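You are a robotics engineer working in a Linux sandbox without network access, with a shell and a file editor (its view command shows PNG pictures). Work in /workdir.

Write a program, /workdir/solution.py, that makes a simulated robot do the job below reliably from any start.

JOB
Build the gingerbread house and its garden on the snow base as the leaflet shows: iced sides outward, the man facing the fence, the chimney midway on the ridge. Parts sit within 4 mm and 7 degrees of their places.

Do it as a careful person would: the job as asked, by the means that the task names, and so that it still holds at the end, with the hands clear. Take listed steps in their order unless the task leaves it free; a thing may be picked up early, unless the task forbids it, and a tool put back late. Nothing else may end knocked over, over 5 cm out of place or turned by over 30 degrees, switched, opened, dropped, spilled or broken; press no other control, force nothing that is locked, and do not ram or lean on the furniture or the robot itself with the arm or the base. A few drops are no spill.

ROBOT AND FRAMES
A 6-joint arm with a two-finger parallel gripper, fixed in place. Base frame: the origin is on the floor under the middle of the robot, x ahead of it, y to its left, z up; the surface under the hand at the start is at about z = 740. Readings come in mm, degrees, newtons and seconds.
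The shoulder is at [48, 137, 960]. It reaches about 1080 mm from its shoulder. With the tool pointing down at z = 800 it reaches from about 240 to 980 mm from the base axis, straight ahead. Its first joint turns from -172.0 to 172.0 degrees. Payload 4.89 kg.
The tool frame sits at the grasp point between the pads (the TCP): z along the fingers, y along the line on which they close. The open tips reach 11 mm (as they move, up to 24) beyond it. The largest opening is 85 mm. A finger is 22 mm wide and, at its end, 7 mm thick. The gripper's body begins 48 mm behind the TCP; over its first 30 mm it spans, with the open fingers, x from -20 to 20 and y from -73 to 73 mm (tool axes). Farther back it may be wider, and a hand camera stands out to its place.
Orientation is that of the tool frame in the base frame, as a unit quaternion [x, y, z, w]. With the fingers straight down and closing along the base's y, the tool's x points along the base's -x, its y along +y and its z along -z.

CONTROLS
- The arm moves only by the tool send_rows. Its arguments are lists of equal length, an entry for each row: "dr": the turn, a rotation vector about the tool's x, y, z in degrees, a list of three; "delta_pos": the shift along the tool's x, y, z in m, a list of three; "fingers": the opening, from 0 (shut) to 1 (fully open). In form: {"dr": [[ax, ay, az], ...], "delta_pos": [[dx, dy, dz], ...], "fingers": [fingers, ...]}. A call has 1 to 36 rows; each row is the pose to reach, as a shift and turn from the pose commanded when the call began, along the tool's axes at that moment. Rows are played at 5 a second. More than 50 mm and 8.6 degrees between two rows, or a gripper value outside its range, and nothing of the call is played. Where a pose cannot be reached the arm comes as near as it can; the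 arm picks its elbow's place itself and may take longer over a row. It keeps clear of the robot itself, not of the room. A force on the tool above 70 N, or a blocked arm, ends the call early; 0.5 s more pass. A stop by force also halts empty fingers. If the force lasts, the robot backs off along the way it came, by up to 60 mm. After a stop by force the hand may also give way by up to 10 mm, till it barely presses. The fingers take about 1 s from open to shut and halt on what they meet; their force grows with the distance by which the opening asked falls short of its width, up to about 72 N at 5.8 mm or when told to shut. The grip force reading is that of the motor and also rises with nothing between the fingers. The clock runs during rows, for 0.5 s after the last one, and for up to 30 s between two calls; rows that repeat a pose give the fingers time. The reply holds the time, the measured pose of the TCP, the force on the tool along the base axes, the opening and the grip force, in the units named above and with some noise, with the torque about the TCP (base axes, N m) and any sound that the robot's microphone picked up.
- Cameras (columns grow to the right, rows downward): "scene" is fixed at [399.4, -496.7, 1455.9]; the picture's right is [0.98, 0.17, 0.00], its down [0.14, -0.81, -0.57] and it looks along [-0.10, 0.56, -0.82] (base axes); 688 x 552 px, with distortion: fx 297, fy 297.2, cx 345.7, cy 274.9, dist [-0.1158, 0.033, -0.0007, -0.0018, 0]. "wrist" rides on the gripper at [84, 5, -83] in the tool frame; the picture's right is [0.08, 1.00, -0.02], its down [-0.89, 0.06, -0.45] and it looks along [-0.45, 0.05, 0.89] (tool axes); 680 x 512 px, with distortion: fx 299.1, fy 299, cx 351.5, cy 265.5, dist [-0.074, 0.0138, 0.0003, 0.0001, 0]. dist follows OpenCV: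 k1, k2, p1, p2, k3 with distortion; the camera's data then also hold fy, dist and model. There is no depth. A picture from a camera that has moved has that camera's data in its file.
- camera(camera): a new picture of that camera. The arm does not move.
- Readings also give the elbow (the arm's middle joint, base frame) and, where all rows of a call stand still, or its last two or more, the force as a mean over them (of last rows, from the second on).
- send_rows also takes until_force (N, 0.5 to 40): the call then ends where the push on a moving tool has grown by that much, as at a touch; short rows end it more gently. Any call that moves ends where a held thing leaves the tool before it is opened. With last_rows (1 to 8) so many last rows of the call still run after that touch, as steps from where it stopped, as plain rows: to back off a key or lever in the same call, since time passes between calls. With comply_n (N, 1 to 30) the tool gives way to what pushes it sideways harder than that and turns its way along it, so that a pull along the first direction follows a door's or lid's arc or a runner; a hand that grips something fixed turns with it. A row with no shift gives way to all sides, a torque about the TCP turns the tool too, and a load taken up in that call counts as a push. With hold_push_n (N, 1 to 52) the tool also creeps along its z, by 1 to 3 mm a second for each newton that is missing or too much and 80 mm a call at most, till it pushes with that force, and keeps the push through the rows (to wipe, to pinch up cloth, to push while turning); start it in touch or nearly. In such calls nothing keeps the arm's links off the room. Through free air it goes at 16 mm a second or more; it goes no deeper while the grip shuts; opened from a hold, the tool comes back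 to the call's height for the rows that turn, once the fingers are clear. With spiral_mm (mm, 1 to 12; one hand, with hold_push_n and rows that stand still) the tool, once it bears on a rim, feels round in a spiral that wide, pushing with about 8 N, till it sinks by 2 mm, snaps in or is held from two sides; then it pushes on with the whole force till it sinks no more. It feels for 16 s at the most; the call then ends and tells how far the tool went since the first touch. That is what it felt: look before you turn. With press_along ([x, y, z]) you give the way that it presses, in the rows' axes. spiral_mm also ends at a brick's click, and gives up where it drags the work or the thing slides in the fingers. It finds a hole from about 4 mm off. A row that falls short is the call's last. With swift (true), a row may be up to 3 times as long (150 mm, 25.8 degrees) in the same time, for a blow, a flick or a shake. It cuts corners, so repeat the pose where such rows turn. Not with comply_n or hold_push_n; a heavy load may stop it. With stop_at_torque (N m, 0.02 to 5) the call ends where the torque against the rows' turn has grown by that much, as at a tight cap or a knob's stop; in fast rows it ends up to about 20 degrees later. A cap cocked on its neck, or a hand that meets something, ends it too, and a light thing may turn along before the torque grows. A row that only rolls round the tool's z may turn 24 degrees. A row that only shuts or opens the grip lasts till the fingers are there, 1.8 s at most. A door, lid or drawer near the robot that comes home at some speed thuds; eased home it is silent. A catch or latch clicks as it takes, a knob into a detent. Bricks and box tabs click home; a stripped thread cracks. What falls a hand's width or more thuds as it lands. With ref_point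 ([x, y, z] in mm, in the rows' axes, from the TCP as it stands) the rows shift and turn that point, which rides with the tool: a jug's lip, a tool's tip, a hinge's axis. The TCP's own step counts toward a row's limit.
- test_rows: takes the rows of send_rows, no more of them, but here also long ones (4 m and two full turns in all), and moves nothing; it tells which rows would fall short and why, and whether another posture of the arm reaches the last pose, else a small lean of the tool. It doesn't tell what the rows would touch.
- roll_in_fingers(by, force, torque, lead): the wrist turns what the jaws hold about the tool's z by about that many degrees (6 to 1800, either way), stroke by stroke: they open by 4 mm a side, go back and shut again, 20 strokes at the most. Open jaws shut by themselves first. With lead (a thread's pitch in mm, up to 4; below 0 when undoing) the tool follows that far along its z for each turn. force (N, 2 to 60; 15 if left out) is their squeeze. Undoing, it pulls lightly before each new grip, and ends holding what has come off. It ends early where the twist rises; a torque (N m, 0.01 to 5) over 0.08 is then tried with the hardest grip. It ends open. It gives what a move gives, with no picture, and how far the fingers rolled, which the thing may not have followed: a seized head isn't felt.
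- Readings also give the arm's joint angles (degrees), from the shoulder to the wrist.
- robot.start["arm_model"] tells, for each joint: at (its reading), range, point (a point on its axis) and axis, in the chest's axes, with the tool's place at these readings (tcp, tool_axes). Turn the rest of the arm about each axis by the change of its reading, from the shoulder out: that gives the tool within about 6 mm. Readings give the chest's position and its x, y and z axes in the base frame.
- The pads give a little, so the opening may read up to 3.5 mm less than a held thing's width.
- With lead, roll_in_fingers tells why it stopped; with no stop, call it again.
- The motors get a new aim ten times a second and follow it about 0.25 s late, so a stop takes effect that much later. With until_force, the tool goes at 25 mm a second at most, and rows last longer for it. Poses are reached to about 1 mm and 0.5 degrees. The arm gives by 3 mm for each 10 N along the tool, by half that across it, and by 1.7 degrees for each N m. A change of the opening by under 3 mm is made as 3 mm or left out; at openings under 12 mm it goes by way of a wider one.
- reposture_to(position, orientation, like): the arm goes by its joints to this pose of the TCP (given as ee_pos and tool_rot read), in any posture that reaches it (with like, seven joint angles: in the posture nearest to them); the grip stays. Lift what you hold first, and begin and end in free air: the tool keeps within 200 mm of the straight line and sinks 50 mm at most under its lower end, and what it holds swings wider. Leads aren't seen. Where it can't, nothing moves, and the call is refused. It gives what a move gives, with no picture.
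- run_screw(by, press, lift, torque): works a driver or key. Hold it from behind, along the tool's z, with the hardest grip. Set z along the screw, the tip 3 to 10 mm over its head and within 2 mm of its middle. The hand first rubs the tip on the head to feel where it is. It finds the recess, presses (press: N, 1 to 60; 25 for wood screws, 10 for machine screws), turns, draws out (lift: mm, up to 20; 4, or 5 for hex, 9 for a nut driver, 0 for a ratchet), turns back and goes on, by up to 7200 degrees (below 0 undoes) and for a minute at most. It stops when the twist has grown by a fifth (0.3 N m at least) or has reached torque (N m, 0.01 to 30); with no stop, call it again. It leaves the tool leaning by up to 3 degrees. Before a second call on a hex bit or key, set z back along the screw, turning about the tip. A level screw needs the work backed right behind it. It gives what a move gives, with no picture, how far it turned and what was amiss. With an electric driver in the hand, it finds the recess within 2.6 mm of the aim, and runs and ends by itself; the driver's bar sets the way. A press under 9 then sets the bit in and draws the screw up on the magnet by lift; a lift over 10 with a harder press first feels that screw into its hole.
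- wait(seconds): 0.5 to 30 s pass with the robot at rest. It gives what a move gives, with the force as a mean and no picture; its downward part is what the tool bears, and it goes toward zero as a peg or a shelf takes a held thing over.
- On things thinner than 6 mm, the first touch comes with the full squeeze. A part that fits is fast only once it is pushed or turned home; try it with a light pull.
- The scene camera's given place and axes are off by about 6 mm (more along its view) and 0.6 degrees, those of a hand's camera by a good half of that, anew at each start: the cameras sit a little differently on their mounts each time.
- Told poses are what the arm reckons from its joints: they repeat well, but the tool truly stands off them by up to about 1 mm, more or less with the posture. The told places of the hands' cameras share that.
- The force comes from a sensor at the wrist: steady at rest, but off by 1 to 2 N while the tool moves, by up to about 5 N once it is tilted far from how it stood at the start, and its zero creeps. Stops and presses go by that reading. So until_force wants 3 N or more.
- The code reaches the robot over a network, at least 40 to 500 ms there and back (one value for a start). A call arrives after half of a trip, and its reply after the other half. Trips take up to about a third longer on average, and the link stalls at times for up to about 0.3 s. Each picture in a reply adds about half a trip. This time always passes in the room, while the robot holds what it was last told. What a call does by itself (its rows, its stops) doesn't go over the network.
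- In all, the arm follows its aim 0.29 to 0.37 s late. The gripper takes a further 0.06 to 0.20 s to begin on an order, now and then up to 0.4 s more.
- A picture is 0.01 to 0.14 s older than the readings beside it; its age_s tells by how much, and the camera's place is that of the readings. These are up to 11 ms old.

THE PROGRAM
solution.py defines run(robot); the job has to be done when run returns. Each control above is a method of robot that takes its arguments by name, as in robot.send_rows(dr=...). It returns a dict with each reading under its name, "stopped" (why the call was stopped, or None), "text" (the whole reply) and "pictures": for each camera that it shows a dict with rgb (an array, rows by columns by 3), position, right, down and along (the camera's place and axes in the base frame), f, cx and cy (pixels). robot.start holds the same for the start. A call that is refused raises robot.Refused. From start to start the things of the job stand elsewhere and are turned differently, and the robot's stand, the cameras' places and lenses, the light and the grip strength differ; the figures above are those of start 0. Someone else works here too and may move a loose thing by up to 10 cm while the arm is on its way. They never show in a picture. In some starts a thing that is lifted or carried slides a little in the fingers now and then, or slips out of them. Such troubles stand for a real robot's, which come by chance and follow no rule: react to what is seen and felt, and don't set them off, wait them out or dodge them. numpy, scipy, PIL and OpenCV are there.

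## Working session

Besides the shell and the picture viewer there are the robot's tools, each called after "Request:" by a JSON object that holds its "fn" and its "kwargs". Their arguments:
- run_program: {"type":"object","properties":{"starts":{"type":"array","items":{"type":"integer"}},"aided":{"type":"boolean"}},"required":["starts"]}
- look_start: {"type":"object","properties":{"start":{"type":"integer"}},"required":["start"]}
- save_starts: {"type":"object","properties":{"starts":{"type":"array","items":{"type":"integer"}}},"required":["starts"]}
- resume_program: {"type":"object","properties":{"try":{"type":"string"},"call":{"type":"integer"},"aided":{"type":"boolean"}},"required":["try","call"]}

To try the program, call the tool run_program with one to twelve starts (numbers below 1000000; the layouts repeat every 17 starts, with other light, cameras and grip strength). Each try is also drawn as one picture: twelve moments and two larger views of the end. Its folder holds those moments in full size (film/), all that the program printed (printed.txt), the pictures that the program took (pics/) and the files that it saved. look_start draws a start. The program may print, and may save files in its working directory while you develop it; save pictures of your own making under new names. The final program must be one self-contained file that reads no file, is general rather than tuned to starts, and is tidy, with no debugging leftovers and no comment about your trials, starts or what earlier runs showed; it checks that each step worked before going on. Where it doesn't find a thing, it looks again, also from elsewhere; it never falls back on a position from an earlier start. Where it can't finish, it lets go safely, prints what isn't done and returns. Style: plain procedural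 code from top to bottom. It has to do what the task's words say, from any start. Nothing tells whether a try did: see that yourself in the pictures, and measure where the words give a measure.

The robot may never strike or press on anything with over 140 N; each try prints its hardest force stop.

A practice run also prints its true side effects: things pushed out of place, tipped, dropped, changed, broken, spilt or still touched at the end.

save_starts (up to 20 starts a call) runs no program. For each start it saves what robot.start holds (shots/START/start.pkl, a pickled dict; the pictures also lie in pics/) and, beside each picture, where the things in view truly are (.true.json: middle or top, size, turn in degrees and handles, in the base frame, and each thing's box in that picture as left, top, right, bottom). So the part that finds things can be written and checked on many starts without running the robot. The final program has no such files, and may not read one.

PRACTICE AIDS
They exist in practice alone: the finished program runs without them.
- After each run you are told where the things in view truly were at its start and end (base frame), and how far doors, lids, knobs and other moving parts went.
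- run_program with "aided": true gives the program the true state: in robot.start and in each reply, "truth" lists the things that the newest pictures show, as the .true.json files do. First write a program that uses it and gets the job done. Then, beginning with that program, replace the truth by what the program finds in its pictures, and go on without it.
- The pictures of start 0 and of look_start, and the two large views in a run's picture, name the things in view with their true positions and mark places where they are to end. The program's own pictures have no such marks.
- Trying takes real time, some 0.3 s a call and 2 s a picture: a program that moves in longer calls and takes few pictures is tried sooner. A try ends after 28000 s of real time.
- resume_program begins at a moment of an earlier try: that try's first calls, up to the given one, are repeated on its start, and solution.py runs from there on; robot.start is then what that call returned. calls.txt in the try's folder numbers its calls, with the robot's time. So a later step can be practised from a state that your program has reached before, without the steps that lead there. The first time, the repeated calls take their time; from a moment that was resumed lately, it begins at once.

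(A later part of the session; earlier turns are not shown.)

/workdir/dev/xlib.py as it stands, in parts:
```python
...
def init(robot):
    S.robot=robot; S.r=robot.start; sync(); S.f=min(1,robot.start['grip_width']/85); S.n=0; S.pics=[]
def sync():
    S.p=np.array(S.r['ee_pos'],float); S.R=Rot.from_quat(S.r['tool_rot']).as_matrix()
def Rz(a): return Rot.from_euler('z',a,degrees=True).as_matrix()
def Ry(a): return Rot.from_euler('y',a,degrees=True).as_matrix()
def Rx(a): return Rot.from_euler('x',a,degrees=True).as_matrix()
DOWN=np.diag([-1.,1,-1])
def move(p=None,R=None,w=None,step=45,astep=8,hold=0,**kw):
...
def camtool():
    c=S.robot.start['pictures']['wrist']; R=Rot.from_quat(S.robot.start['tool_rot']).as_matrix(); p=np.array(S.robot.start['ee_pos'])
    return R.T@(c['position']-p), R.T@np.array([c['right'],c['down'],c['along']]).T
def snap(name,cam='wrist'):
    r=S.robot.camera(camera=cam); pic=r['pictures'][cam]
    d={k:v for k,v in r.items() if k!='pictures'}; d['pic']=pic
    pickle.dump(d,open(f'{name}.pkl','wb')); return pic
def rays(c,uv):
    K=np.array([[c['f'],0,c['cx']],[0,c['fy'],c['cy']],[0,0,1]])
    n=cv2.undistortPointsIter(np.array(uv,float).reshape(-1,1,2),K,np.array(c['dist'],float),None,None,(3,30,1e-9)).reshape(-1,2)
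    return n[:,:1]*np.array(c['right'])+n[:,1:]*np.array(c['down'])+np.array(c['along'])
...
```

View /workdir/tmp/a.png

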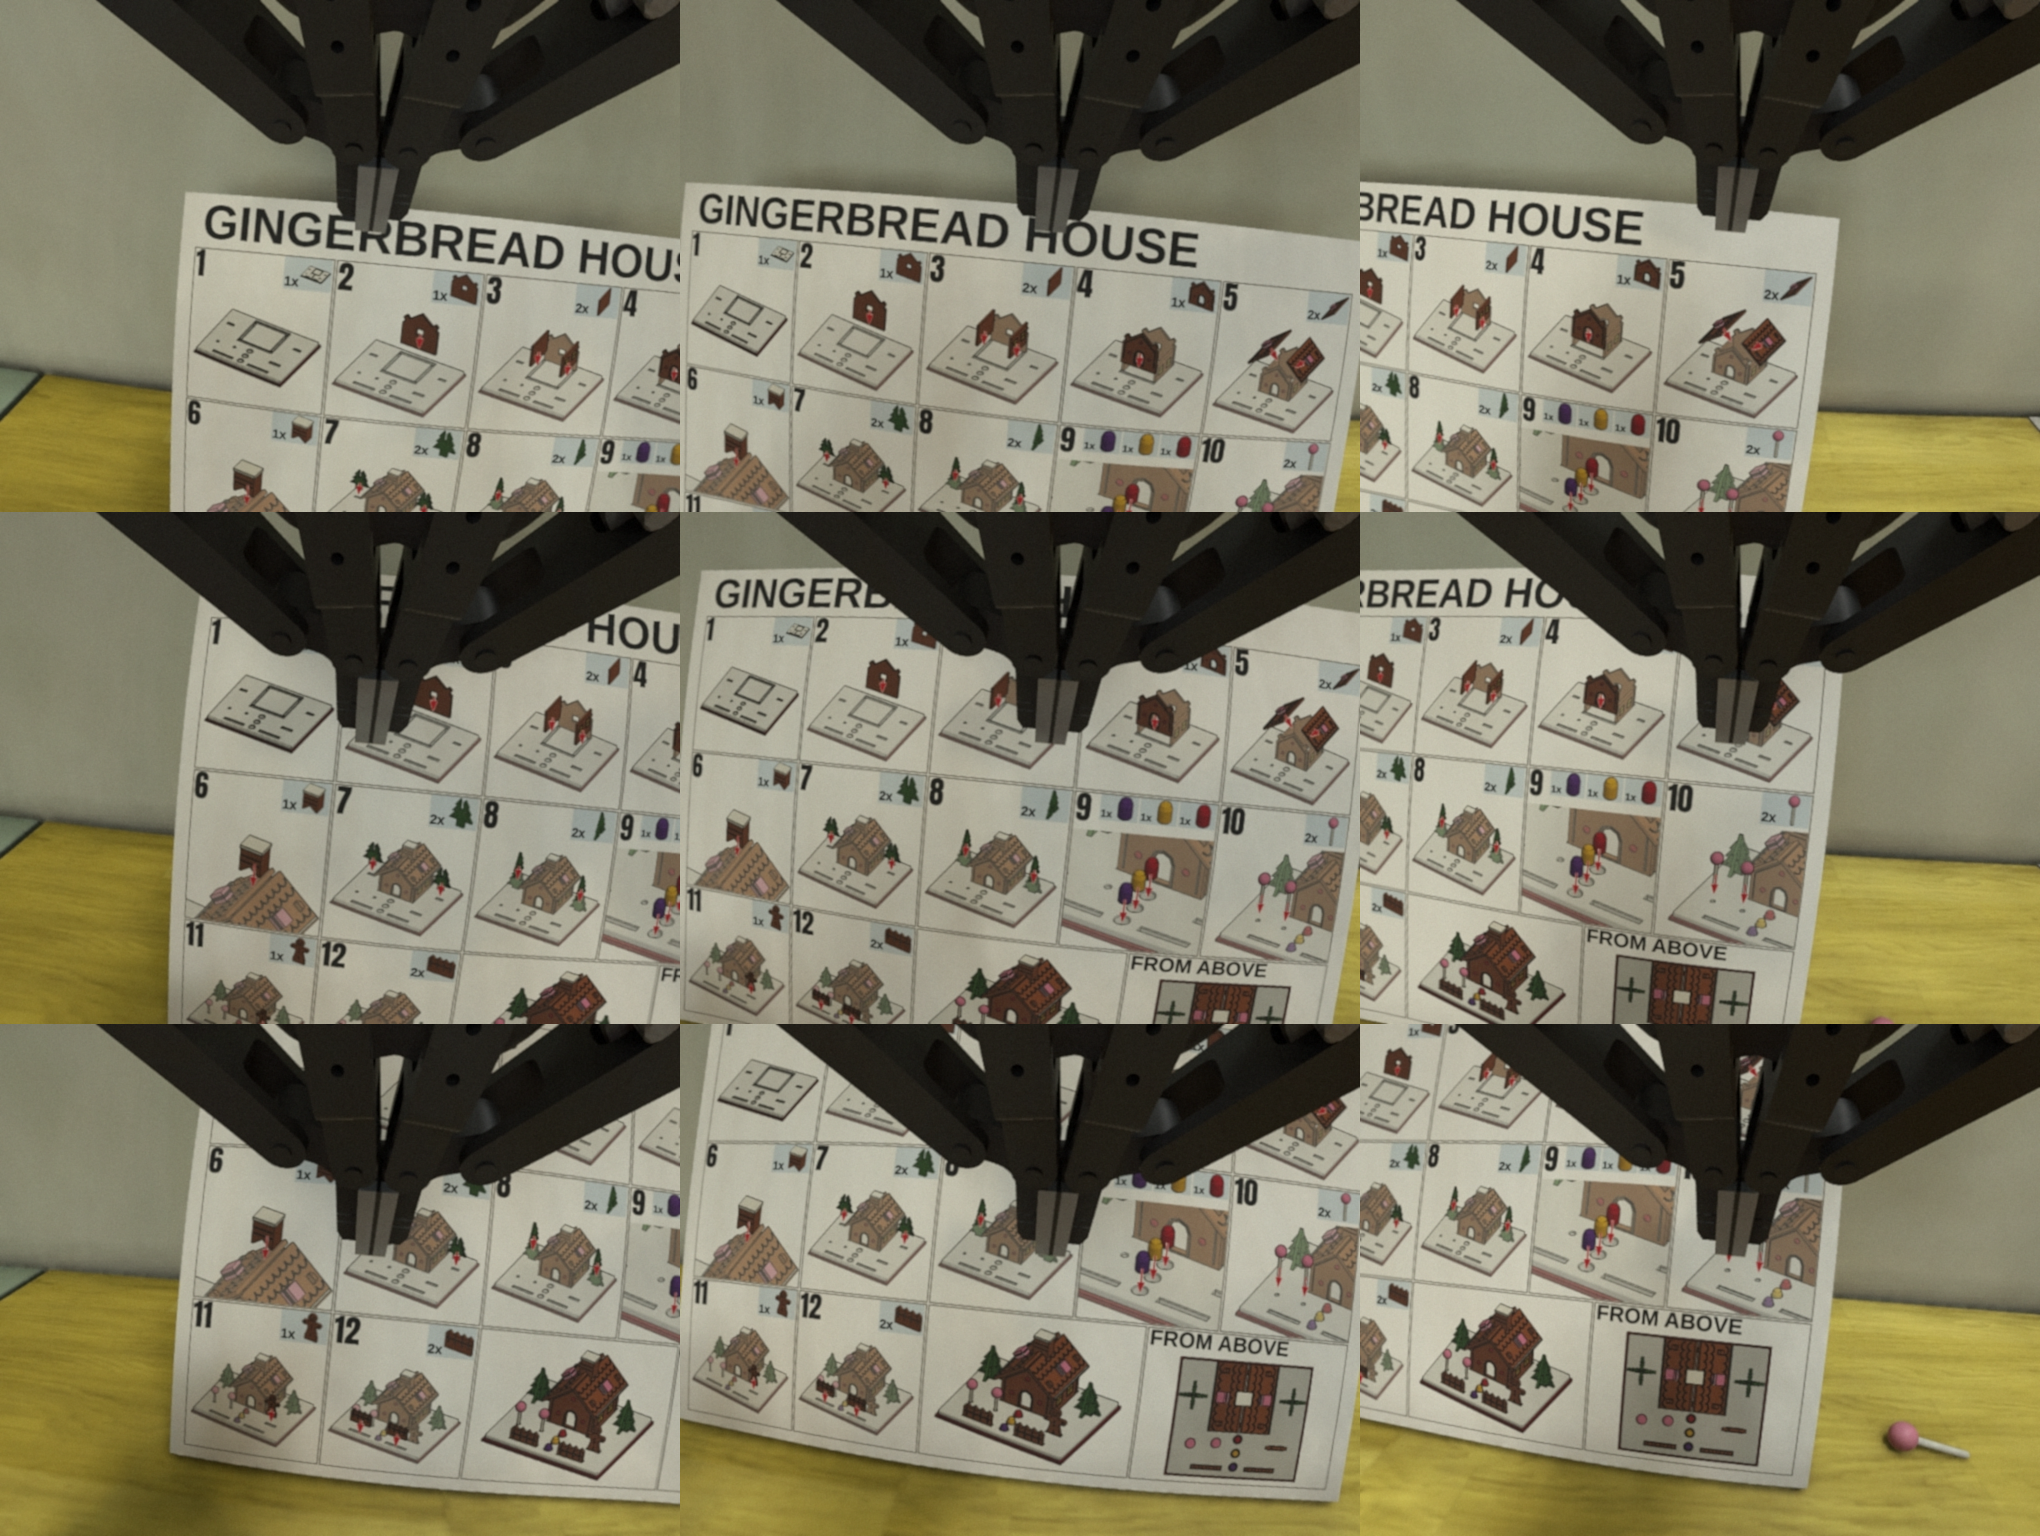

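```bash
cd /workdir && python3 -c "
import pickle,cv2,numpy as np
ims=[]
for k in ('base','wr','gr','roof'):
    d=pickle.load(open(f'runs/003_start1/{k}.pkl','rb')); print(d['pic']['position'],d['pic']['along'])
    ims.append(d['pic']['rgb'][::-1,::-1,::-1])
cv2.imwrite('tmp/a.png',np.vstack([np.hstack(ims[i*2:i*2+2]) for i in range(2)]))
"; grep -i stop runs/003_start1/printed.txt | cut -c1-200; tail -22 runs/003_start1/calls.txt
```

```text
[645.9 277.8 997.4] [-0.0225  0.0633 -0.9977]
[ 691.   409.7 1014.1] [-0.0227  0.0635 -0.9977]
[681.3 -65.6 963.2] [-0.0222  0.0629 -0.9978]
[421.5 415.2 903.3] [-0.0211  0.0663 -0.9976]
['stopped', 'text', 't', 'ee_pos', 'tool_rot', 'wrist_force', 'ft_torque', 'grip_width', 'finger_force', 'joint angles', 'elbow', 'chest position', 'chest axes', 'truth', 'pictures', 'arm_model']
chest axes: [[1.0, 0.0, 0.0], [0.0, 1.0, 0.0], [0.0, 0.0, 1.0]] ['stopped', 'text', 't', 'ee_pos', 'tool_rot', 'wrist_force', 'ft_torque', 'grip_width', 'finger_force', 'joint angles', 'elbow', 'out o
19 20.9 s camera
20 23.4 s send_rows
21 25.9 s send_rows
22 27.2 s send_rows
23 27.2 s camera
24 27.3 s camera
25 28.6 s send_rows
26 30.2 s send_rows
27 31.5 s send_rows
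28 31.6 s camera
29 31.7 s camera
30 33.0 s send_rows
31 36.3 s send_rows
32 37.6 s send_rows
33 37.6 s camera
34 37.7 s camera
35 39.0 s send_rows
36 42.5 s send_rows
37 43.8 s send_rows
38 43.8 s camera
39 43.9 s camera
40 45.3 s send_rows
```

View /workdir/tmp/a.png

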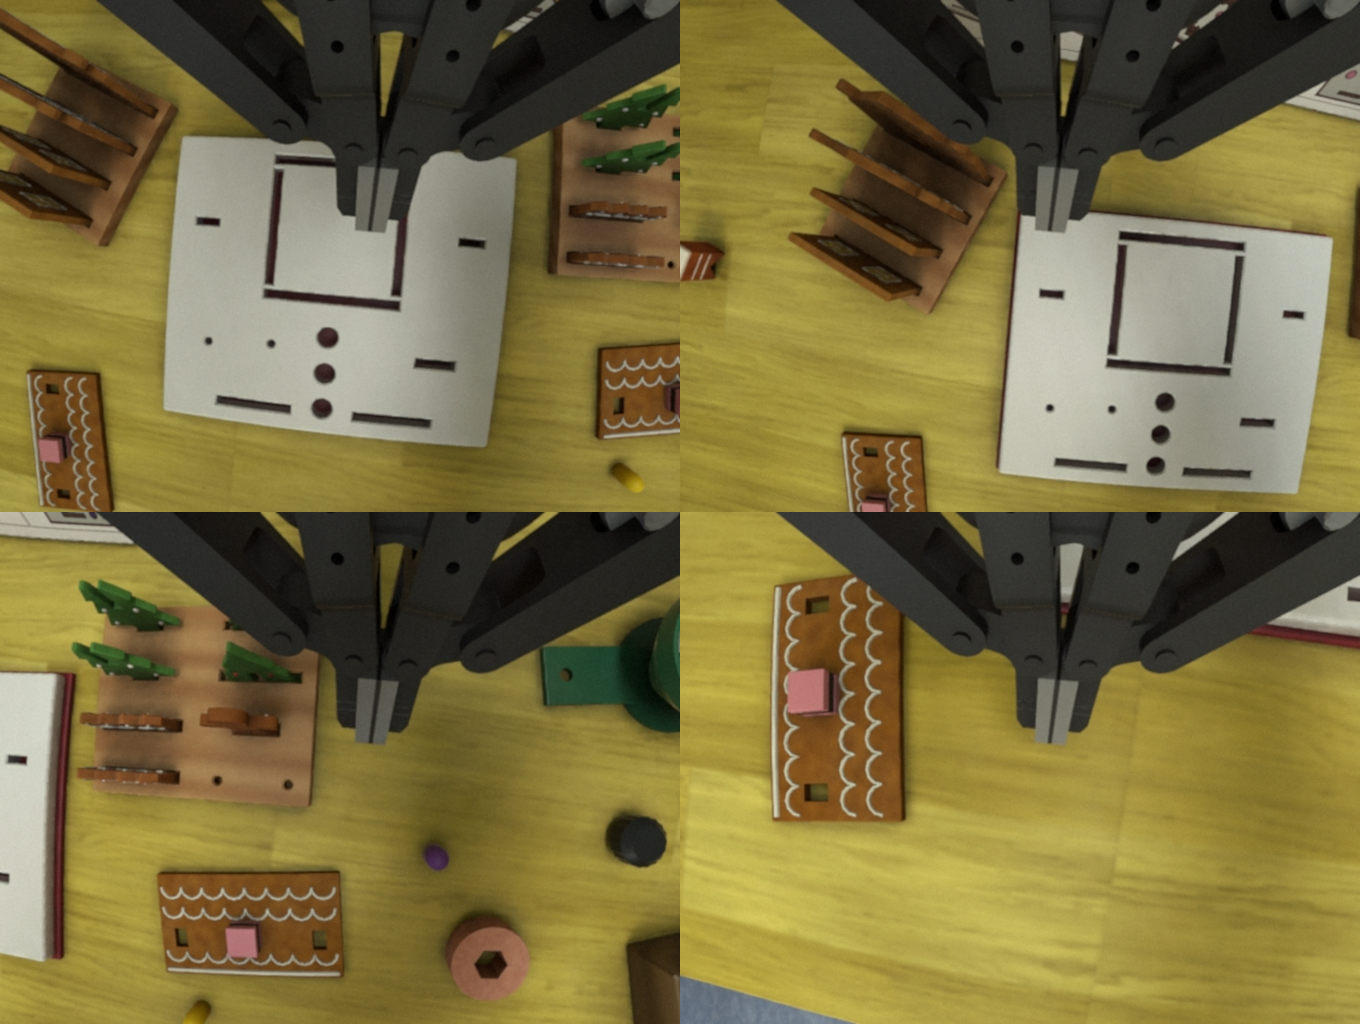

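```bash
cd /workdir && ls . dev runs && python3 -c "
import pickle,numpy as np
for s in (0,1,8,16):
    d=pickle.load(open(f'shots/{s}/start.pkl','rb')); print(d['arm_model'], d['chest position'], d['chest axes'])
from scipy.spatial.transform import Rotation as Rot
for s in range(17):
    d=pickle.load(open(f'shots/{s}/start.pkl','rb')); c=d['pictures']['wrist']; R=Rot.from_quat(d['tool_rot']).as_matrix()
    print(s,np.round(R.T@(c['position']-d['ee_pos']),1),np.round(R.T@c['along'],3),np.round(R.T@c['right'],3),c['f'],c['cx'],c['cy'],c['dist'])
"
```

```text
.:
dev
pics
runs
shots
solution.py
start0
tmp

dev:
x1.py
xlib.py

runs:
002_start1
003_start1
{'at': [5.08, 2.34, 0.0, 107.62, 109.99, 90.0, 5.0], 'range': [[-170.0, 170.0], [-95.0, 112.0], [0.0, 0.0], [2.0, 164.0], [-66.0, 273.0], [-170.0, 170.0], [-175.0, 175.0]], 'point': [[60.0, 0.0, 0.0], [47.8, 137.5, 0.0], [47.8, 137.5, 0.0], [76.7, 8.5, 424.6], [443.7, 41.1, 290.8], [432.4, 167.6, 290.8], [532.1, 176.5, 190.8]], 'axis': [[0.0, 0.0, 1.0], [-0.0885, 0.9961, 0.0], [0.0, 0.0, 0.0], [-0.0885, 0.9961, 0.0], [0.0885, -0.9961, 0.0], [-0.9961, -0.0885, -0.0004], [0.0004, 0.0, -1.0]], 'slides': [False, False, False, False, False, False, False], 'tcp': [532.1, 176.5, 48.8], 'tool_axes': [[-1.0, -0.0013, -0.0004], [-0.0013, 1.0, 0.0], [0.0004, 0.0, -1.0]]} [-0.0, 0.1, 960.0] [[1.0, 0.0001, 0.0], [-0.0001, 1.0, 0.0], [0.0, 0.0, 1.0]]
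{'at': [-22.88, -16.0, 0.0, 124.6, 108.75, 89.97, -22.85], 'range': [[-170.0, 170.0], [-95.0, 112.0], [0.0, 0.0], [2.0, 164.0], [-66.0, 273.0], [-170.0, 170.0], [-175.0, 175.0]], 'point': [[60.0, 0.0, 0.0], [113.6, 127.1, 0.0], [113.6, 127.1, 0.0], [-45.2, 52.0, 408.5], [297.1, -92.4, 283.5], [346.5, 24.6, 283.5], [438.9, -14.4, 183.8]], 'axis': [[0.0, 0.0, 1.0], [0.3888, 0.9213, 0.0], [0.0, 0.0, 0.0], [0.3888, 0.9213, 0.0], [-0.3888, -0.9213, 0.0], [-0.9213, 0.3888, -0.0027], [0.0027, -0.0005, -1.0]], 'slides': [False, False, False, False, False, False, False], 'tcp': [439.3, -14.4, 41.7], 'tool_axes': [[-1.0, 0.0004, -0.0027], [0.0004, 1.0, -0.0005], [0.0027, -0.0005, -1.0]]} [-0.1, -0.1, 959.7] [[1.0, 0.0, 0.0], [0.0, 1.0, 0.0], [0.0, 0.0, 1.0]]
{'at': [-35.51, -3.78, 0.0, 114.95, 111.25, 90.05, -35.42], 'range': [[-170.0, 170.0], [-95.0, 112.0], [0.0, 0.0], [2.0, 164.0], [-66.0, 273.0], [-170.0, 170.0], [-175.0, 175.0]], 'point': [[60.0, 0.0, 0.0], [140.1, 112.3, 0.0], [140.1, 112.3, 0.0], [41.3, 22.0, 424.1], [338.8, -190.3, 282.5], [412.6, -86.9, 282.5], [494.0, -145.2, 182.6]], 'axis': [[0.0, 0.0, 1.0], [0.5808, 0.8141, 0.0], [0.0, 0.0, 0.0], [0.5808, 0.8141, 0.0], [-0.5808, -0.8141, 0.0], [-0.8141, 0.5808, -0.0013], [0.0005, -0.0015, -1.0]], 'slides': [False, False, False, False, False, False, False], 'tcp': [494.1, -145.4, 40.6], 'tool_axes': [[-1.0, 0.0015, -0.0005], [0.0015, 1.0, -0.0015], [0.0005, -0.0015, -1.0]]} [0.0, -0.2, 959.9] [[1.0, 0.0001, 0.0], [-0.0001, 1.0, 0.0], [0.0, 0.0, 1.0]]
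{'at': [11.88, -14.44, 0.0, 110.27, 95.9, 90.03, 11.84], 'range': [[-170.0, 170.0], [-95.0, 112.0], [0.0, 0.0], [2.0, 164.0], [-66.0, 273.0], [-170.0, 170.0], [-175.0, 175.0]], 'point': [[60.0, 0.0, 0.0], [31.6, 135.0, 0.0], [31.6, 135.0, 0.0], [-45.2, -15.0, 411.6], [336.4, 65.3, 371.8], [310.3, 189.6, 371.8], [408.3, 210.2, 271.9]], 'axis': [[0.0, 0.0, 1.0], [-0.2059, 0.9786, 0.0], [0.0, 0.0, 0.0], [-0.2059, 0.9786, 0.0], [0.2059, -0.9786, 0.0], [-0.9786, -0.2059, -0.0013], [0.0014, -0.0002, -1.0]], 'slides': [False, False, False, False, False, False, False], 'tcp': [408.5, 210.2, 129.9], 'tool_axes': [[-1.0, -0.0007, -0.0014], [-0.0007, 1.0, -0.0002], [0.0014, -0.0002, -1.0]]} [-0.1, 0.2, 960.0] [[1.0, 0.0, 0.0], [0.0, 1.0, 0.0], [0.0, 0.0, 1.0]]
0 [ 84.1   5.4 -82.7] [-0.448  0.049  0.892] [ 0.079  0.997 -0.016] 299.1 351.5 265.5 [-0.074   0.0138  0.0003  0.0001  0.    ]
1 [ 80.6   1.9 -84.4] [-0.43   0.062  0.901] [ 0.112  0.994 -0.015] 332.7 338.8 246.0 [-0.118   0.0242 -0.001  -0.0006  0.    ]
2 [ 82.9  -4.8 -81.8] [-0.35  -0.054  0.935] [0.029 0.997 0.069] 305.9 349.1 258.4 [-0.0756  0.0358 -0.0026  0.0001  0.    ]
3 [ 79.7  -2.  -85.3] [-0.422  0.063  0.905] [ 0.052  0.998 -0.046] 310.4 342.7 256.0 [-0.0907  0.012   0.0004 -0.      0.    ]
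4 [ 81.6  -4.7 -85.2] [-0.397 -0.038  0.917] [-0.075  0.997  0.009] 328.9 332.1 265.0 [-0.1221  0.0408 -0.0022 -0.0002  0.    ]
5 [ 77.   -4.3 -82.9] [-0.483  0.053  0.874] [-0.001  0.998 -0.061] 348.6 329.0 252.8 [-0.1179  0.0282  0.0003  0.0005  0.    ]
6 [ 78.2  -3.7 -84.5] [-0.484  0.062  0.873] [ 0.037  0.998 -0.05 ] 331.6 341.4 261.0 [-0.1332  0.0373  0.0009  0.0006  0.    ]
7 [ 80.9  -4.4 -79.8] [-0.464  0.037  0.885] [ 0.015  0.999 -0.034] 303.1 332.0 264.4 [-0.1403  0.0327  0.0006  0.0014  0.    ]
8 [ 81.3   4.6 -85. ] [-0.466  0.008  0.885] [0.03  1.    0.007] 317.5 357.7 247.1 [-0.0891  0.025  -0.0001 -0.001   0.    ]
9 [ 83.1  -2.2 -80.9] [-0.496 -0.001  0.869] [-0.001  1.     0.   ] 310.8 336.8 253.2 [-0.1431  0.0374  0.      0.0028  0.    ]
10 [ 82.5  -3.9 -81.5] [-0.371 -0.003  0.929] [0.08  0.996 0.036] 320.4 345.8 261.8 [-0.1403  0.043  -0.0005 -0.0007  0.    ]
11 [ 80.1  -2.6 -82.7] [-0.416 -0.067  0.907] [0.006 0.997 0.076] 325.8 344.3 258.6 [-0.0874  0.0392 -0.0014  0.0003  0.    ]
12 [ 76.3   6.  -80.6] [-0.36  -0.031  0.932] [0.04  0.998 0.049] 332.1 345.3 246.5 [-0.1274  0.0192  0.0006  0.0002  0.    ]
13 [ 82.    0.1 -84.3] [-0.407 -0.009  0.913] [0.004 1.    0.012] 279.2 328.2 255.3 [-0.1091  0.0403 -0.0012 -0.0004  0.    ]
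14 [ 78.9   6.3 -80.8] [-0.493  0.032  0.87 ] [0.074 0.997 0.005] 321.8 328.8 240.6 [-0.1429  0.0444  0.0024  0.001   0.    ]
15 [ 75.6   3.9 -82.3] [-0.352  0.006  0.936] [0.04  0.999 0.009] 286.3 340.4 248.5 [-0.0991  0.0331  0.0018 -0.0007  0.    ]
16 [ 78.3  -4.  -82.7] [-0.455  0.054  0.889] [ 0.067  0.997 -0.026] 362.6 328.9 248.3 [-0.1401  0.0319  0.0003 -0.0018  0.    ]
```

Request:
{"fn": "save_starts", "kwargs": {"starts": [17,18,19,25,35,42,52,1008,2001,3002]}}

```text
shots/17: start.pkl, pics/000_scene.true.json, pics/000_wrist.true.json
shots/18: start.pkl, pics/000_scene.true.json, pics/000_wrist.true.json
shots/19: start.pkl, pics/000_scene.true.json, pics/000_wrist.true.json
shots/25: start.pkl, pics/000_scene.true.json, pics/000_wrist.true.json
shots/35: start.pkl, pics/000_scene.true.json, pics/000_wrist.true.json
shots/42: start.pkl, pics/000_scene.true.json, pics/000_wrist.true.json
shots/52: start.pkl, pics/000_scene.true.json, pics/000_wrist.true.json
shots/1008: start.pkl, pics/000_scene.true.json, pics/000_wrist.true.json
shots/2001: start.pkl, pics/000_scene.true.json, pics/000_wrist.true.json
shots/3002: start.pkl, pics/000_scene.true.json, pics/000_wrist.true.json
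```

```bash
cd /workdir && python3 -c "
import pickle,json,numpy as np
for s in (0,17,1,18,35,52,8,25,42):
    d=pickle.load(open(f'shots/{s}/start.pkl','rb'))
    t=json.load(open(f'shots/{s}/pics/000_scene.true.json'))
    print(s,d['ee_pos'],d['pictures']['scene']['position'],d['pictures']['scene']['f'],d['pictures']['wrist']['f'],t['things'][0]['size'],t['things'][0]['foot_top_z'])
    print('   ',' '.join('%s %d,%d,%d'%(th['name'][:3],*th['centre'][:2],th['yaw']) for th in t['things']))
import collections
S=collections.defaultdict(list)
import glob
for f in glob.glob('shots/*/pics/*.true.json'):
    t=json.load(open(f))['things']; b=json.load(open(f.replace('wrist','scene')))['things'][0]
    s=(b['size'][0]+b['size'][1])/(250+215.2)
    for th in t: S[th['name']].append(list(np.array(th['size'])/s)+[(th['foot_top_z'][0]-b['foot_top_z'][0])/s,(th['foot_top_z'][1]-b['foot_top_z'][0])/s,th['tilt']])
for k,v in S.items(): print(k,len(v),np.round(np.mean(v,0),2),np.round(np.std(v,0),2))
"
```

```text
0 [532.2, 176.5, 1008.6] [ 399.4 -496.7 1455.9] 297.0 299.1 [266.0, 229.0, 17.0] [740.0, 757.0]
    sno 649,362,-162 win 747,691,96 doo 782,694,96 sid 712,687,96 roo 487,642,-72 low 826,166,93 upp 831,83,-87 bis 756,162,93 cak 759,-21,-115 sid 677,684,96 roo 609,110,-73 low 791,164,93 upp 796,81,-87 bis 720,160,93 cak 556,-100,-122 gin 760,79,93
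17 [630.2, 18.3, 1084.3] [  54.4  649.2 1457. ] 382.3 276.0 [266.0, 229.0, 17.0] [740.0, 757.0]
    sno 649,362,-162 win 747,691,96 doo 782,694,96 sid 712,687,96 roo 487,642,-72 low 826,166,93 upp 831,83,-87 bis 756,162,93 cak 757,-20,-115 sid 677,684,96 roo 609,110,-73 low 791,164,93 upp 796,81,-87 bis 720,160,93 cak 557,-100,-122 gin 760,79,93
1 [439.2, -14.5, 1001.8] [ 401.3  498.  1445.8] 386.4 332.7 [270.0, 232.0, 17.0] [731.0, 748.0]
    sno 624,298,-89 win 774,505,66 doo 742,519,66 sid 709,534,66 roo 454,531,-173 low 775,94,-89 upp 778,9,-88 bis 703,91,92 cak 447,-172,131 sid 677,548,66 roo 567,4,-82 low 739,92,91 upp 742,8,-88 bis 668,90,92 cak 871,-24,167 gin 706,7,92
18 [468.0, 304.8, 1016.1] [ 401.2 -495.2 1288.1] 341.0 281.2 [270.0, 232.0, 17.0] [731.0, 748.0]
    sno 624,298,-89 win 774,505,66 doo 742,519,66 sid 709,534,66 roo 454,531,-173 low 775,94,-89 upp 778,9,-88 bis 703,91,92 cak 451,-169,131 sid 677,548,66 roo 567,4,-82 low 739,92,91 upp 742,8,-88 bis 668,90,92 cak 872,-20,167 gin 706,7,92
35 [551.8, 97.0, 1060.3] [  54.5  499.  1447.6] 333.0 363.4 [270.0, 232.0, 17.0] [731.0, 748.0]
    sno 624,298,-89 win 774,505,66 doo 742,519,66 sid 709,534,66 roo 454,531,-173 low 775,94,-89 upp 778,9,-88 bis 703,91,92 cak 448,-171,131 sid 677,548,66 roo 567,4,-82 low 739,92,91 upp 742,8,-88 bis 668,90,92 cak 871,-21,167 gin 706,7,92
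52 [545.9, 127.1, 1044.6] [ 398.7 -645.5 1447.8] 331.6 337.8 [270.0, 232.0, 17.0] [731.0, 748.0]
    sno 624,298,-89 win 774,505,66 doo 742,519,66 sid 709,534,66 roo 454,531,-173 low 775,94,-89 upp 778,9,-88 bis 703,91,92 cak 450,-169,131 sid 677,548,66 roo 567,4,-82 low 739,92,91 upp 742,8,-88 bis 668,90,92 cak 871,-20,167 gin 706,7,92
8 [493.8, -145.5, 1000.6] [ 401.7 -648.2 1457.1] 370.9 317.5 [298.0, 257.0, 19.0] [740.0, 759.0]
    sno 773,-389,-133 win 974,-254,-135 doo 1002,-282,-135 sid 946,-226,45 roo 665,-136,122 low 702,-653,40 upp 631,-713,-140 bis 651,-593,40 cak 536,-323,169 sid 918,-199,45 roo 509,-522,-120 low 677,-623,-140 upp 605,-683,-140 bis 626,-563,40 cak 403,-545,-78 gin 580,-653,40
25 [472.1, -333.1, 991.8] [ 400.7 -647.5 1297.1] 299.3 333.6 [298.0, 257.0, 19.0] [740.0, 759.0]
    sno 773,-389,-133 win 974,-254,-135 doo 1002,-282,-135 sid 946,-226,45 roo 665,-136,122 low 702,-653,40 upp 631,-713,-140 bis 651,-593,40 cak 536,-322,169 sid 918,-199,45 roo 509,-522,-120 low 677,-623,-140 upp 605,-683,-140 bis 626,-563,40 cak 403,-545,-78 gin 580,-653,40
42 [386.2, -358.3, 1069.4] [ 401.9 -649.3 1456.9] 385.4 318.2 [298.0, 257.0, 19.0] [740.0, 759.0]
    sno 773,-389,-133 win 974,-254,-135 doo 1002,-282,-135 sid 946,-226,45 roo 665,-136,122 low 702,-653,40 upp 631,-713,-140 bis 651,-593,40 cak 536,-322,169 sid 918,-199,45 roo 509,-522,-120 low 677,-623,-140 upp 605,-683,-140 bis 626,-563,40 cak 402,-545,-78 gin 580,-653,40
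snow base 54 [249.98 215.22  15.72   0.    15.85   0.  ] [0.23 0.23 0.2  0.   0.24 0.  ]
window gable 54 [ 95.47   6.06 102.57   3.45 106.15   0.  ] [0.25 0.31 0.26 0.37 0.48 0.  ]
door gable 54 [ 95.47   6.06 102.57   3.45 106.15   0.  ] [0.25 0.31 0.26 0.37 0.48 0.  ]
side wall 108 [81.61  6.06 60.76  3.45 64.3   0.  ] [0.22 0.31 0.3  0.37 0.37 0.  ]
roof panel 108 [125.02  71.99  19.14   0.    19.24   0.  ] [0.22 0.31 0.22 0.   0.42 0.  ]
lower tree half 108 [50.34  5.29 62.54  3.45 66.09  0.  ] [0.27 0.27 0.32 0.37 0.37 0.  ]
upper tree half 108 [50.34  5.29 60.76  3.45 64.33  0.  ] [0.27 0.27 0.3  0.37 0.38 0.  ]
biscuit fence 108 [55.48  6.06 38.2   3.45 41.78  0.  ] [0.2  0.31 0.27 0.37 0.38 0.  ]
cake pop 108 [19.14 19.14 57.31 -6.44 20.85 82.02] [0.22 0.22 0.22 1.27 1.46 4.21]
gingerbread man 54 [42.53  6.06 64.2   3.45 67.85  0.  ] [0.23 0.31 0.28 0.37 0.39 0.  ]
```

```bash
cd /workdir && cat >> dev/xlib.py <<'EOF'
def ik(p,R):
    z=R[:,2]; W=np.array(p)-242*z-[60,0,960]
    d=np.hypot(W[0],W[1])
    if d<140: return None
    q1=np.arctan2(W[1],W[0])-np.arcsin(127/d)
    er=np.array([np.cos(q1),np.sin(q1),0]); et=np.array([-er[1],er[0],0])
    a5=np.cross(et,z); a5/=np.linalg.norm(a5)
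    w1=W+100*a5; r,h=w1@er,w1[2]; L=np.hypot(r,h)
    q6=np.degrees(np.arctan2(np.cross(a5,R[:,0])@z,a5@R[:,0]))
    return L,np.degrees(q1),np.degrees(np.arccos(et@z)),q6
def ok(p,R):
    k=ik(p,R); return k is not None and 200<k[0]<812 and abs(k[3])<168
def view(T,dist,yaw,tilt=0,roll=0,v=0):
    cp,cR=camtool(); R=Rz(yaw)@Ry(tilt)@Rx(roll)@DOWN
    a=cR[:,2]+v*cR[:,1]; a/=np.linalg.norm(a)
    return np.array(T)-R@(cp+a*dist),R
def yawof(R): return np.degrees(np.arctan2(-R[0,1],R[1,1]))
def goto(p,R,zs,w=None):
    if S.p[2]<zs: move([S.p[0],S.p[1],zs],w=w)
    a,b=ik(S.p,S.R),ik(p,R)
    dy=(b[1]-b[3])-(a[1]-a[3])
    top=np.array([p[0],p[1],max(p[2],zs)])
    if abs(dy)>120: move((S.p+top)/2,Rz(dy/2)@S.R,w=w)
    move(top,R,w=w)
    if 'out of reach' in S.r['text']: print('OOR',p); sync()
    r=move(p,R,hold=1)
    e=np.array(r['ee_pos'])-p
    if np.linalg.norm(e)>2: print('off',e); sync()
    return r
EOF
sed -i "s/d={k:v for k,v in r.items() if k!='pictures'}; d\['pic'\]=pic/d={k:v for k,v in S.r.items() if k!='pictures'}; d['pic']=pic; d['truth']=r.get('truth')/" dev/xlib.py
cat > dev/x2.py <<'EOF'
def run(robot):
    init(robot)
    k=0
    def V(name,T,dist,yaw,tilt=0,roll=0,zs=900):
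        nonlocal k
        p,R=view(T,dist,yaw,tilt,roll)
        if not ok(p,R) or not ok([p[0],p[1],max(p[2],zs)],R): print('skip',name,yaw,tilt,ik(p,R)); return
        r=goto(p,R,zs,w=85)
        print(name,k,np.round(p,1),r['ee_pos'],np.round(ik(p,R),1),r['joint angles'],np.round(Rot.from_matrix(R.T@Rot.from_quat(r['tool_rot']).as_matrix()).as_rotvec(degrees=True),2))
        snap(f'{name}{k:02d}'); k+=1
    B=[629,275,755]
    for yaw,tilt,roll,d in ((0,0,0,300),(0,20,0,260),(0,-20,0,260),(0,0,25,260),(0,0,-25,260),(80,0,0,260),(160,0,0,260),(160,20,0,220),(-70,0,0,260),(-140,0,0,260),(-140,20,0,220)):
        V('base',B,d,yaw,tilt,roll)
    for dx,dy in ((-70,-80),(-80,0),(-80,70),(60,70),(70,-60)):
        V('base',np.add(B,[dx,dy,0]),150,0,15,zs=850)
    W=[690,542,800]
    for yaw,tilt,d in ((0,0,250),(0,-30,250),(0,10,220),(-45,-10,220),(-90,-10,220),(-90,-35,220),(-130,0,220),(-130,-20,220),(45,-10,220),(90,0,220),(135,0,220),(180,0,220),(180,-15,220)):
        V('wr',W,d,yaw,tilt,zs=920)
    G=[697,13,780]
    for yaw,tilt,d in ((0,0,220),(0,-30,220),(0,20,200),(-45,-10,200),(-90,-10,200),(-135,-10,200),(-170,-10,200),(-170,-25,200),(45,-10,200),(90,-10,200),(135,-10,200)):
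        V('gr',G,d,yaw,tilt,zs=920)
EOF
cat dev/xlib.py dev/x2.py > solution.py
```

```text
(no output)
```

Request:
{"fn": "run_program", "kwargs": {"starts": [11], "aided": true}}

```text
start 11: the program ran to its end; ended at 165 s after 143 calls; force stops 0; side effects: none; picture: runs/005_start11/film.png
truly, at the start (base frame, mm): snow base middle [629.0, 275.0, 746.0], turned -81.0 degrees; window gable middle [748.0, 543.0, 801.0], turned 91.0 degrees; door gable middle [709.0, 542.0, 801.0], turned 91.0 degrees; side wall middle [670.0, 541.0, 777.0], turned 91.0 degrees; roof panel middle [474.0, 597.0, 748.0], turned 101.0 degrees; lower tree half middle [751.0, 65.0, 778.0], turned 96.0 degrees; upper tree half middle [761.0, -27.0, 777.0], turned -84.0 degrees; biscuit fence middle [673.0, 57.0, 763.0], turned 96.0 degrees; cake pop middle [889.0, -111.0, 744.0], turned -152.0 degrees; side wall middle [631.0, 541.0, 777.0], turned 91.0 degrees; roof panel middle [407.0, -17.0, 748.0], turned -5.0 degrees; lower tree half middle [712.0, 61.0, 778.0], turned 96.0 degrees; upper tree half middle [722.0, -32.0, 777.0], turned -84.0 degrees; biscuit fence middle [634.0, 53.0, 763.0], turned 96.0 degrees; cake pop middle [711.0, -171.0, 744.0], turned 170.0 degrees; gingerbread man middle [683.0, -36.0, 779.0], turned 96.0 degrees
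truly, at the end (base frame, mm): snow base middle [629.0, 275.0, 746.0], turned -81.0 degrees; window gable middle [748.0, 543.0, 801.0], turned 91.0 degrees; door gable middle [709.0, 542.0, 801.0], turned 91.0 degrees; side wall middle [670.0, 541.0, 777.0], turned 91.0 degrees; roof panel middle [474.0, 597.0, 748.0], turned 101.0 degrees; lower tree half middle [751.0, 65.0, 778.0], turned 96.0 degrees; upper tree half middle [761.0, -27.0, 777.0], turned -84.0 degrees; biscuit fence middle [673.0, 57.0, 763.0], turned 96.0 degrees; cake pop middle [889.0, -111.0, 744.0], turned -152.0 degrees; side wall middle [631.0, 541.0, 777.0], turned 91.0 degrees; roof panel middle [407.0, -17.0, 748.0], turned -5.0 degrees; lower tree half middle [712.0, 61.0, 778.0], turned 96.0 degrees; upper tree half middle [722.0, -32.0, 777.0], turned -84.0 degrees; biscuit fence middle [634.0, 53.0, 763.0], turned 96.0 degrees; cake pop middle [711.0, -171.0, 744.0], turned 170.0 degrees; gingerbread man middle [683.0, -36.0, 779.0], turned 96.0 degrees
0.6 539.6 916.8] [709.7, 539.7, 917.3] [762.  31.  90. 161.] [30.6, 54.4, 0.0, 42.5, 96.8, 90.0, 160.3] [ 0.1  -0.21 -0.16]
skip wr -130 -20 (np.float64(887.0270419720122), np.float64(33.41198700211241), np.float64(95.6034370723114), np.float64(164.36197839419287))
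wr 22 [655.5 532.  913.1] [655.4, 532.3, 913.1] [670.4  31.9  87.8 -12.9] [31.4, 41.5, 0.0, 70.1, 121.3, 87.5, -13.5] [-0.05 -0.08  0.01]
wr 23 [672.7 530.6 916.8] [672.0, 531.1, 917.1] [728.2  31.9  90.  -58.1] [31.5, 48.1, 0.0, 54.4, 102.6, 90.2, -58.6] [ 0.08  0.08 -0.16]
wr 24 [685.8 521.7 916.8] [685.5, 521.9, 916.9] [ 732.3   30.9   90.  -104.1] [30.4, 48.8, 0.0, 53.2, 102.1, 90.0, -104.7] [ 0.11 -0.04 -0.08]
wr 25 [701.4 524.7 916.8] [701.2, 524.8, 917.4] [ 745.8   30.5   90.  -149.5] [30.0, 51.1, 0.0, 48.8, 100.0, 89.9, -150.0] [ 0.11  0.11 -0.  ]
skip wr 180 -15 (np.float64(822.2796104076352), np.float64(27.470846371890442), np.float64(83.14295633895459), np.float64(-153.33398442365743))
gr 26 [685.6  30.3 896.8] [685.1, 30.1, 896.6] [543.6  -8.9  90.   -8.9] [-9.7, 24.8, 0.0, 97.1, 121.9, 89.8, -9.9] [-0.23 -0.11 -0.23]
gr 27 [628.7  30.3 875.5] [628.5, 30.4, 876.2] [351.6 -12.6  83.8 -10.9] [-13.5, 17.4, 0.0, 129.6, 176.5, 83.2, -11.9] [-0.06 -0.16 -0.22]
gr 28 [727.9  29.  873.8] [727.1, 29.2, 874.3] [669.7  -7.5  92.6  -7.1] [-8.1, 41.2, 0.0, 70.4, 91.7, 92.5, -7.9] [-0.19  0.04 -0.27]
gr 29 [694.1  38.5 876.7] [693.3, 38.7, 877.3] [515.5  -5.6  96.3  39. ] [-6.2, 25.6, 0.0, 102.4, 136.0, 96.3, 38.3] [ 0.03 -0.08 -0.16]
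gr 30 [713.   33.1 876.7] [712.1, 33.2, 876.8] [566.1  -4.6 100.   85.4] [-5.2, 30.2, 0.0, 92.8, 124.0, 100.0, 84.8] [-0.07  0.02  0.09]
gr 31 [722.5  15.9 876.7] [721.9, 16.1, 876.9] [605.8  -6.8  97.8 128.7] [-7.3, 33.8, 0.0, 84.7, 112.4, 98.0, 128.2] [-0.04 -0.07  0.06]
gr 32 [7.196e+02 8.000e-01 8.767e+02] [719.4, 1.7, 876.9] [615.1  -9.8  93.4 160.5] [-10.2, 34.4, 0.0, 82.7, 107.8, 93.7, 160.0] [-0.27 -0.16 -0.11]
gr 33 [743.6   5.  868.2] [742.9, 5.5, 868.6] [703.3  -7.7  97.4 163.9] [-8.1, 46.6, 0.0, 61.7, 84.5, 97.6, 163.4] [-0.03 -0.03 -0.09]
gr 34 [671.5  10.1 876.7] [671.5, 10.7, 877.3] [490.7 -14.5  81.4 -59.2] [-15.3, 22.3, 0.0, 106.6, 134.0, 81.1, -59.9] [-0.11 -0.23  0.02]
gr 35 [681.   -7.1 876.7] [680.7, -6.1, 876.6] [ 534.5  -16.3   80.4 -106.5] [-16.9, 25.8, 0.0, 98.8, 121.8, 80.3, -107.3] [ 0.07 -0.14 -0.09]
gr 36 [699.9 -12.5 876.7] [699.2, -11.9, 876.4] [ 585.2  -14.5   84.9 -149.9] [-15.1, 30.8, 0.0, 89.0, 111.2, 84.9, -150.3] [0.11 0.03 0.19]
```

```bash
cd /workdir && sed -i 's/np.arcsin(127\/d)/np.arcsin(134\/d)/' dev/xlib.py && cat > dev/mont.py <<'EOF'
import sys,pickle,cv2,numpy as np
def mont(ims,cols,out,scale=1):
    h=max(i.shape[0] for i in ims); w=max(i.shape[1] for i in ims)
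    ims=[cv2.copyMakeBorder(np.ascontiguousarray(i),0,h-i.shape[0],0,w-i.shape[1],cv2.BORDER_CONSTANT) for i in ims]
    while len(ims)%cols: ims.append(ims[0]*0)
    m=np.vstack([np.hstack(ims[i:i+cols]) for i in range(0,len(ims),cols)])
    if scale!=1: m=cv2.resize(m,None,fx=scale,fy=scale,interpolation=cv2.INTER_AREA if scale<1 else cv2.INTER_CUBIC)
    cv2.imwrite(out,m)
if __name__=='__main__':
    cols=int(sys.argv[1]); sc=float(sys.argv[2]); ims=[]
    for f in sys.argv[3:]:
        im=pickle.load(open(f,'rb'))['pic']['rgb'][:,:,::-1].copy() if f.endswith('pkl') else cv2.imread(f)
        cv2.putText(im,f.split('/')[-1],(5,25),0,0.8,(0,0,255),2); ims.append(im)
    mont(ims,cols,'tmp/a.png',sc)
EOF
python3 dev/mont.py 3 0.9 runs/005_start11/{wr17,wr18,wr21,wr25,gr27,gr33}.pkl
cat > dev/ba.py <<'EOF'
import sys,glob; sys.path.insert(0,'dev')
from xlib import *
from scipy.optimize import least_squares
run=sys.argv[1]
fs=sorted(glob.glob(run+'/*[0-9].pkl')); D=[pickle.load(open(f,'rb')) for f in fs]
med=np.percentile([d['pic']['rgb'].max(2) for d in D],80,axis=0)
mask=cv2.erode((med>70).astype(np.uint8),np.ones((15,15)))
sift=cv2.SIFT_create(1500,contrastThreshold=0.01)
F=[]
for d in D:
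    g=cv2.cvtColor(d['pic']['rgb'],cv2.COLOR_RGB2GRAY); k,de=sift.detectAndCompute(g,mask)
    uv=np.array([a.pt for a in k])-0.25; r=rays(d['pic'],uv); r/=np.linalg.norm(r,axis=1)[:,None]
    C=np.array([d['pic'][a] for a in ('right','down','along')]).T
    F.append((r@C,de,C,np.array(d['pic']['position'])))
bf=cv2.BFMatcher(); M=[]
for i in range(len(D)):
  for j in range(i):
    b=F[j][3]-F[i][3]
    if not 20<np.linalg.norm(b)<260: continue
    m=[(a.queryIdx,a.trainIdx) for a,c in bf.knnMatch(F[i][1],F[j][1],k=2) if a.distance<0.75*c.distance]
    for a,c in m: M.append((i,j,*F[i][0][a],*F[j][0][c]))
M=np.array(M); I=M[:,0].astype(int); J=M[:,1].astype(int)
Cs=np.array([f[2] for f in F]); Ps=np.array([f[3] for f in F])
def poses(x):
    C=Cs@Rot.from_rotvec(x[3:6],degrees=True).as_matrix(); P=Ps+Cs@x[:3]
    if len(x)>9:
        e=x[9:].reshape(-1,6); P=P+e[:,:3]; C=Rot.from_rotvec(e[:,3:],degrees=True).as_matrix()@C
    return C,P
def res(x,sel):
    C,P=poses(x)
    def adj(r):
        n=r[:,:2]/r[:,2:]; n=n*(1+x[6]/100)+x[7:9]/320; r=np.c_[n,np.ones(len(n))]; return r/np.linalg.norm(r,axis=1)[:,None]
    a=np.einsum('nij,nj->ni',C[I[sel]],adj(M[sel,2:5])); b=np.einsum('nij,nj->ni',C[J[sel]],adj(M[sel,5:8])); t=P[J[sel]]-P[I[sel]]
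    e=(np.cross(a,b)*t).sum(1)/np.sqrt((np.cross(b,t)**2).sum(1)+(np.cross(a,t)**2).sum(1))
    return e*320
x=np.zeros(9); al=np.ones(len(M),bool)
for wi in (100,0.1):
  for th in ((12,4,1.5) if wi>1 else (1.5,)):
    sel=abs(res(x,al))<th
    x=least_squares(lambda x:np.r_[res(x,sel),x[6:9]*wi],x,loss='soft_l1',f_scale=th/5).x
    print(sel.sum(),len(M),np.round(x,2),np.median(abs(res(x,sel))))
  if wi>1: x0=x.copy()
x=np.r_[x0,np.zeros(6*len(D))]
w=np.tile([1/0.4]*3+[1/0.05]*3,len(D))*0.4
x=least_squares(lambda x:np.r_[res(x,sel),x[6:9]*100,x[9:]*w],x,loss='soft_l1',f_scale=0.4,max_nfev=12).x
print(np.round(x[:9],2),np.median(abs(res(x,sel)))); e=x[9:].reshape(-1,6); print(e.std(0),abs(e).max(0))
C,P=poses(x0)
out={}
for f,d,c,p in zip(fs,D,C,P):
    out[f.split('/')[-1][:-4]]=dict(d['pic'],position=p,right=c[:,0],down=c[:,1],along=c[:,2])
pickle.dump(out,open(run+'/cal.pkl','wb'))
EOF
time python3 dev/ba.py runs/005_start11
```

```text
9069 18896 [-0.7  -0.87 -4.09  0.14  0.41 -0.22  0.01 -0.   -0.  ] 0.3999539001094801
7846 18896 [-0.97 -1.3  -4.9   0.06  0.46 -0.19  0.   -0.   -0.  ] 0.26892404783451435
7055 18896 [-1.13 -1.55 -5.07  0.01  0.49 -0.2  -0.    0.    0.  ] 0.22075280288418306
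7064 18896 [-1.23 -1.65 -5.24  0.04  0.46 -0.19 -0.03  0.28  0.37] 0.2195426768836395
[-1.11 -1.36 -5.01  0.05  0.47 -0.19 -0.    0.    0.  ] 0.18960528057185022
[0.16576328 0.15250968 0.21507998 0.02339015 0.03195194 0.02114469] [0.43339836 0.30379559 0.61876833 0.05753912 0.12563674 0.04790338]
real	0m11.720s
user	0m17.516s
sys	0m0.436s
```

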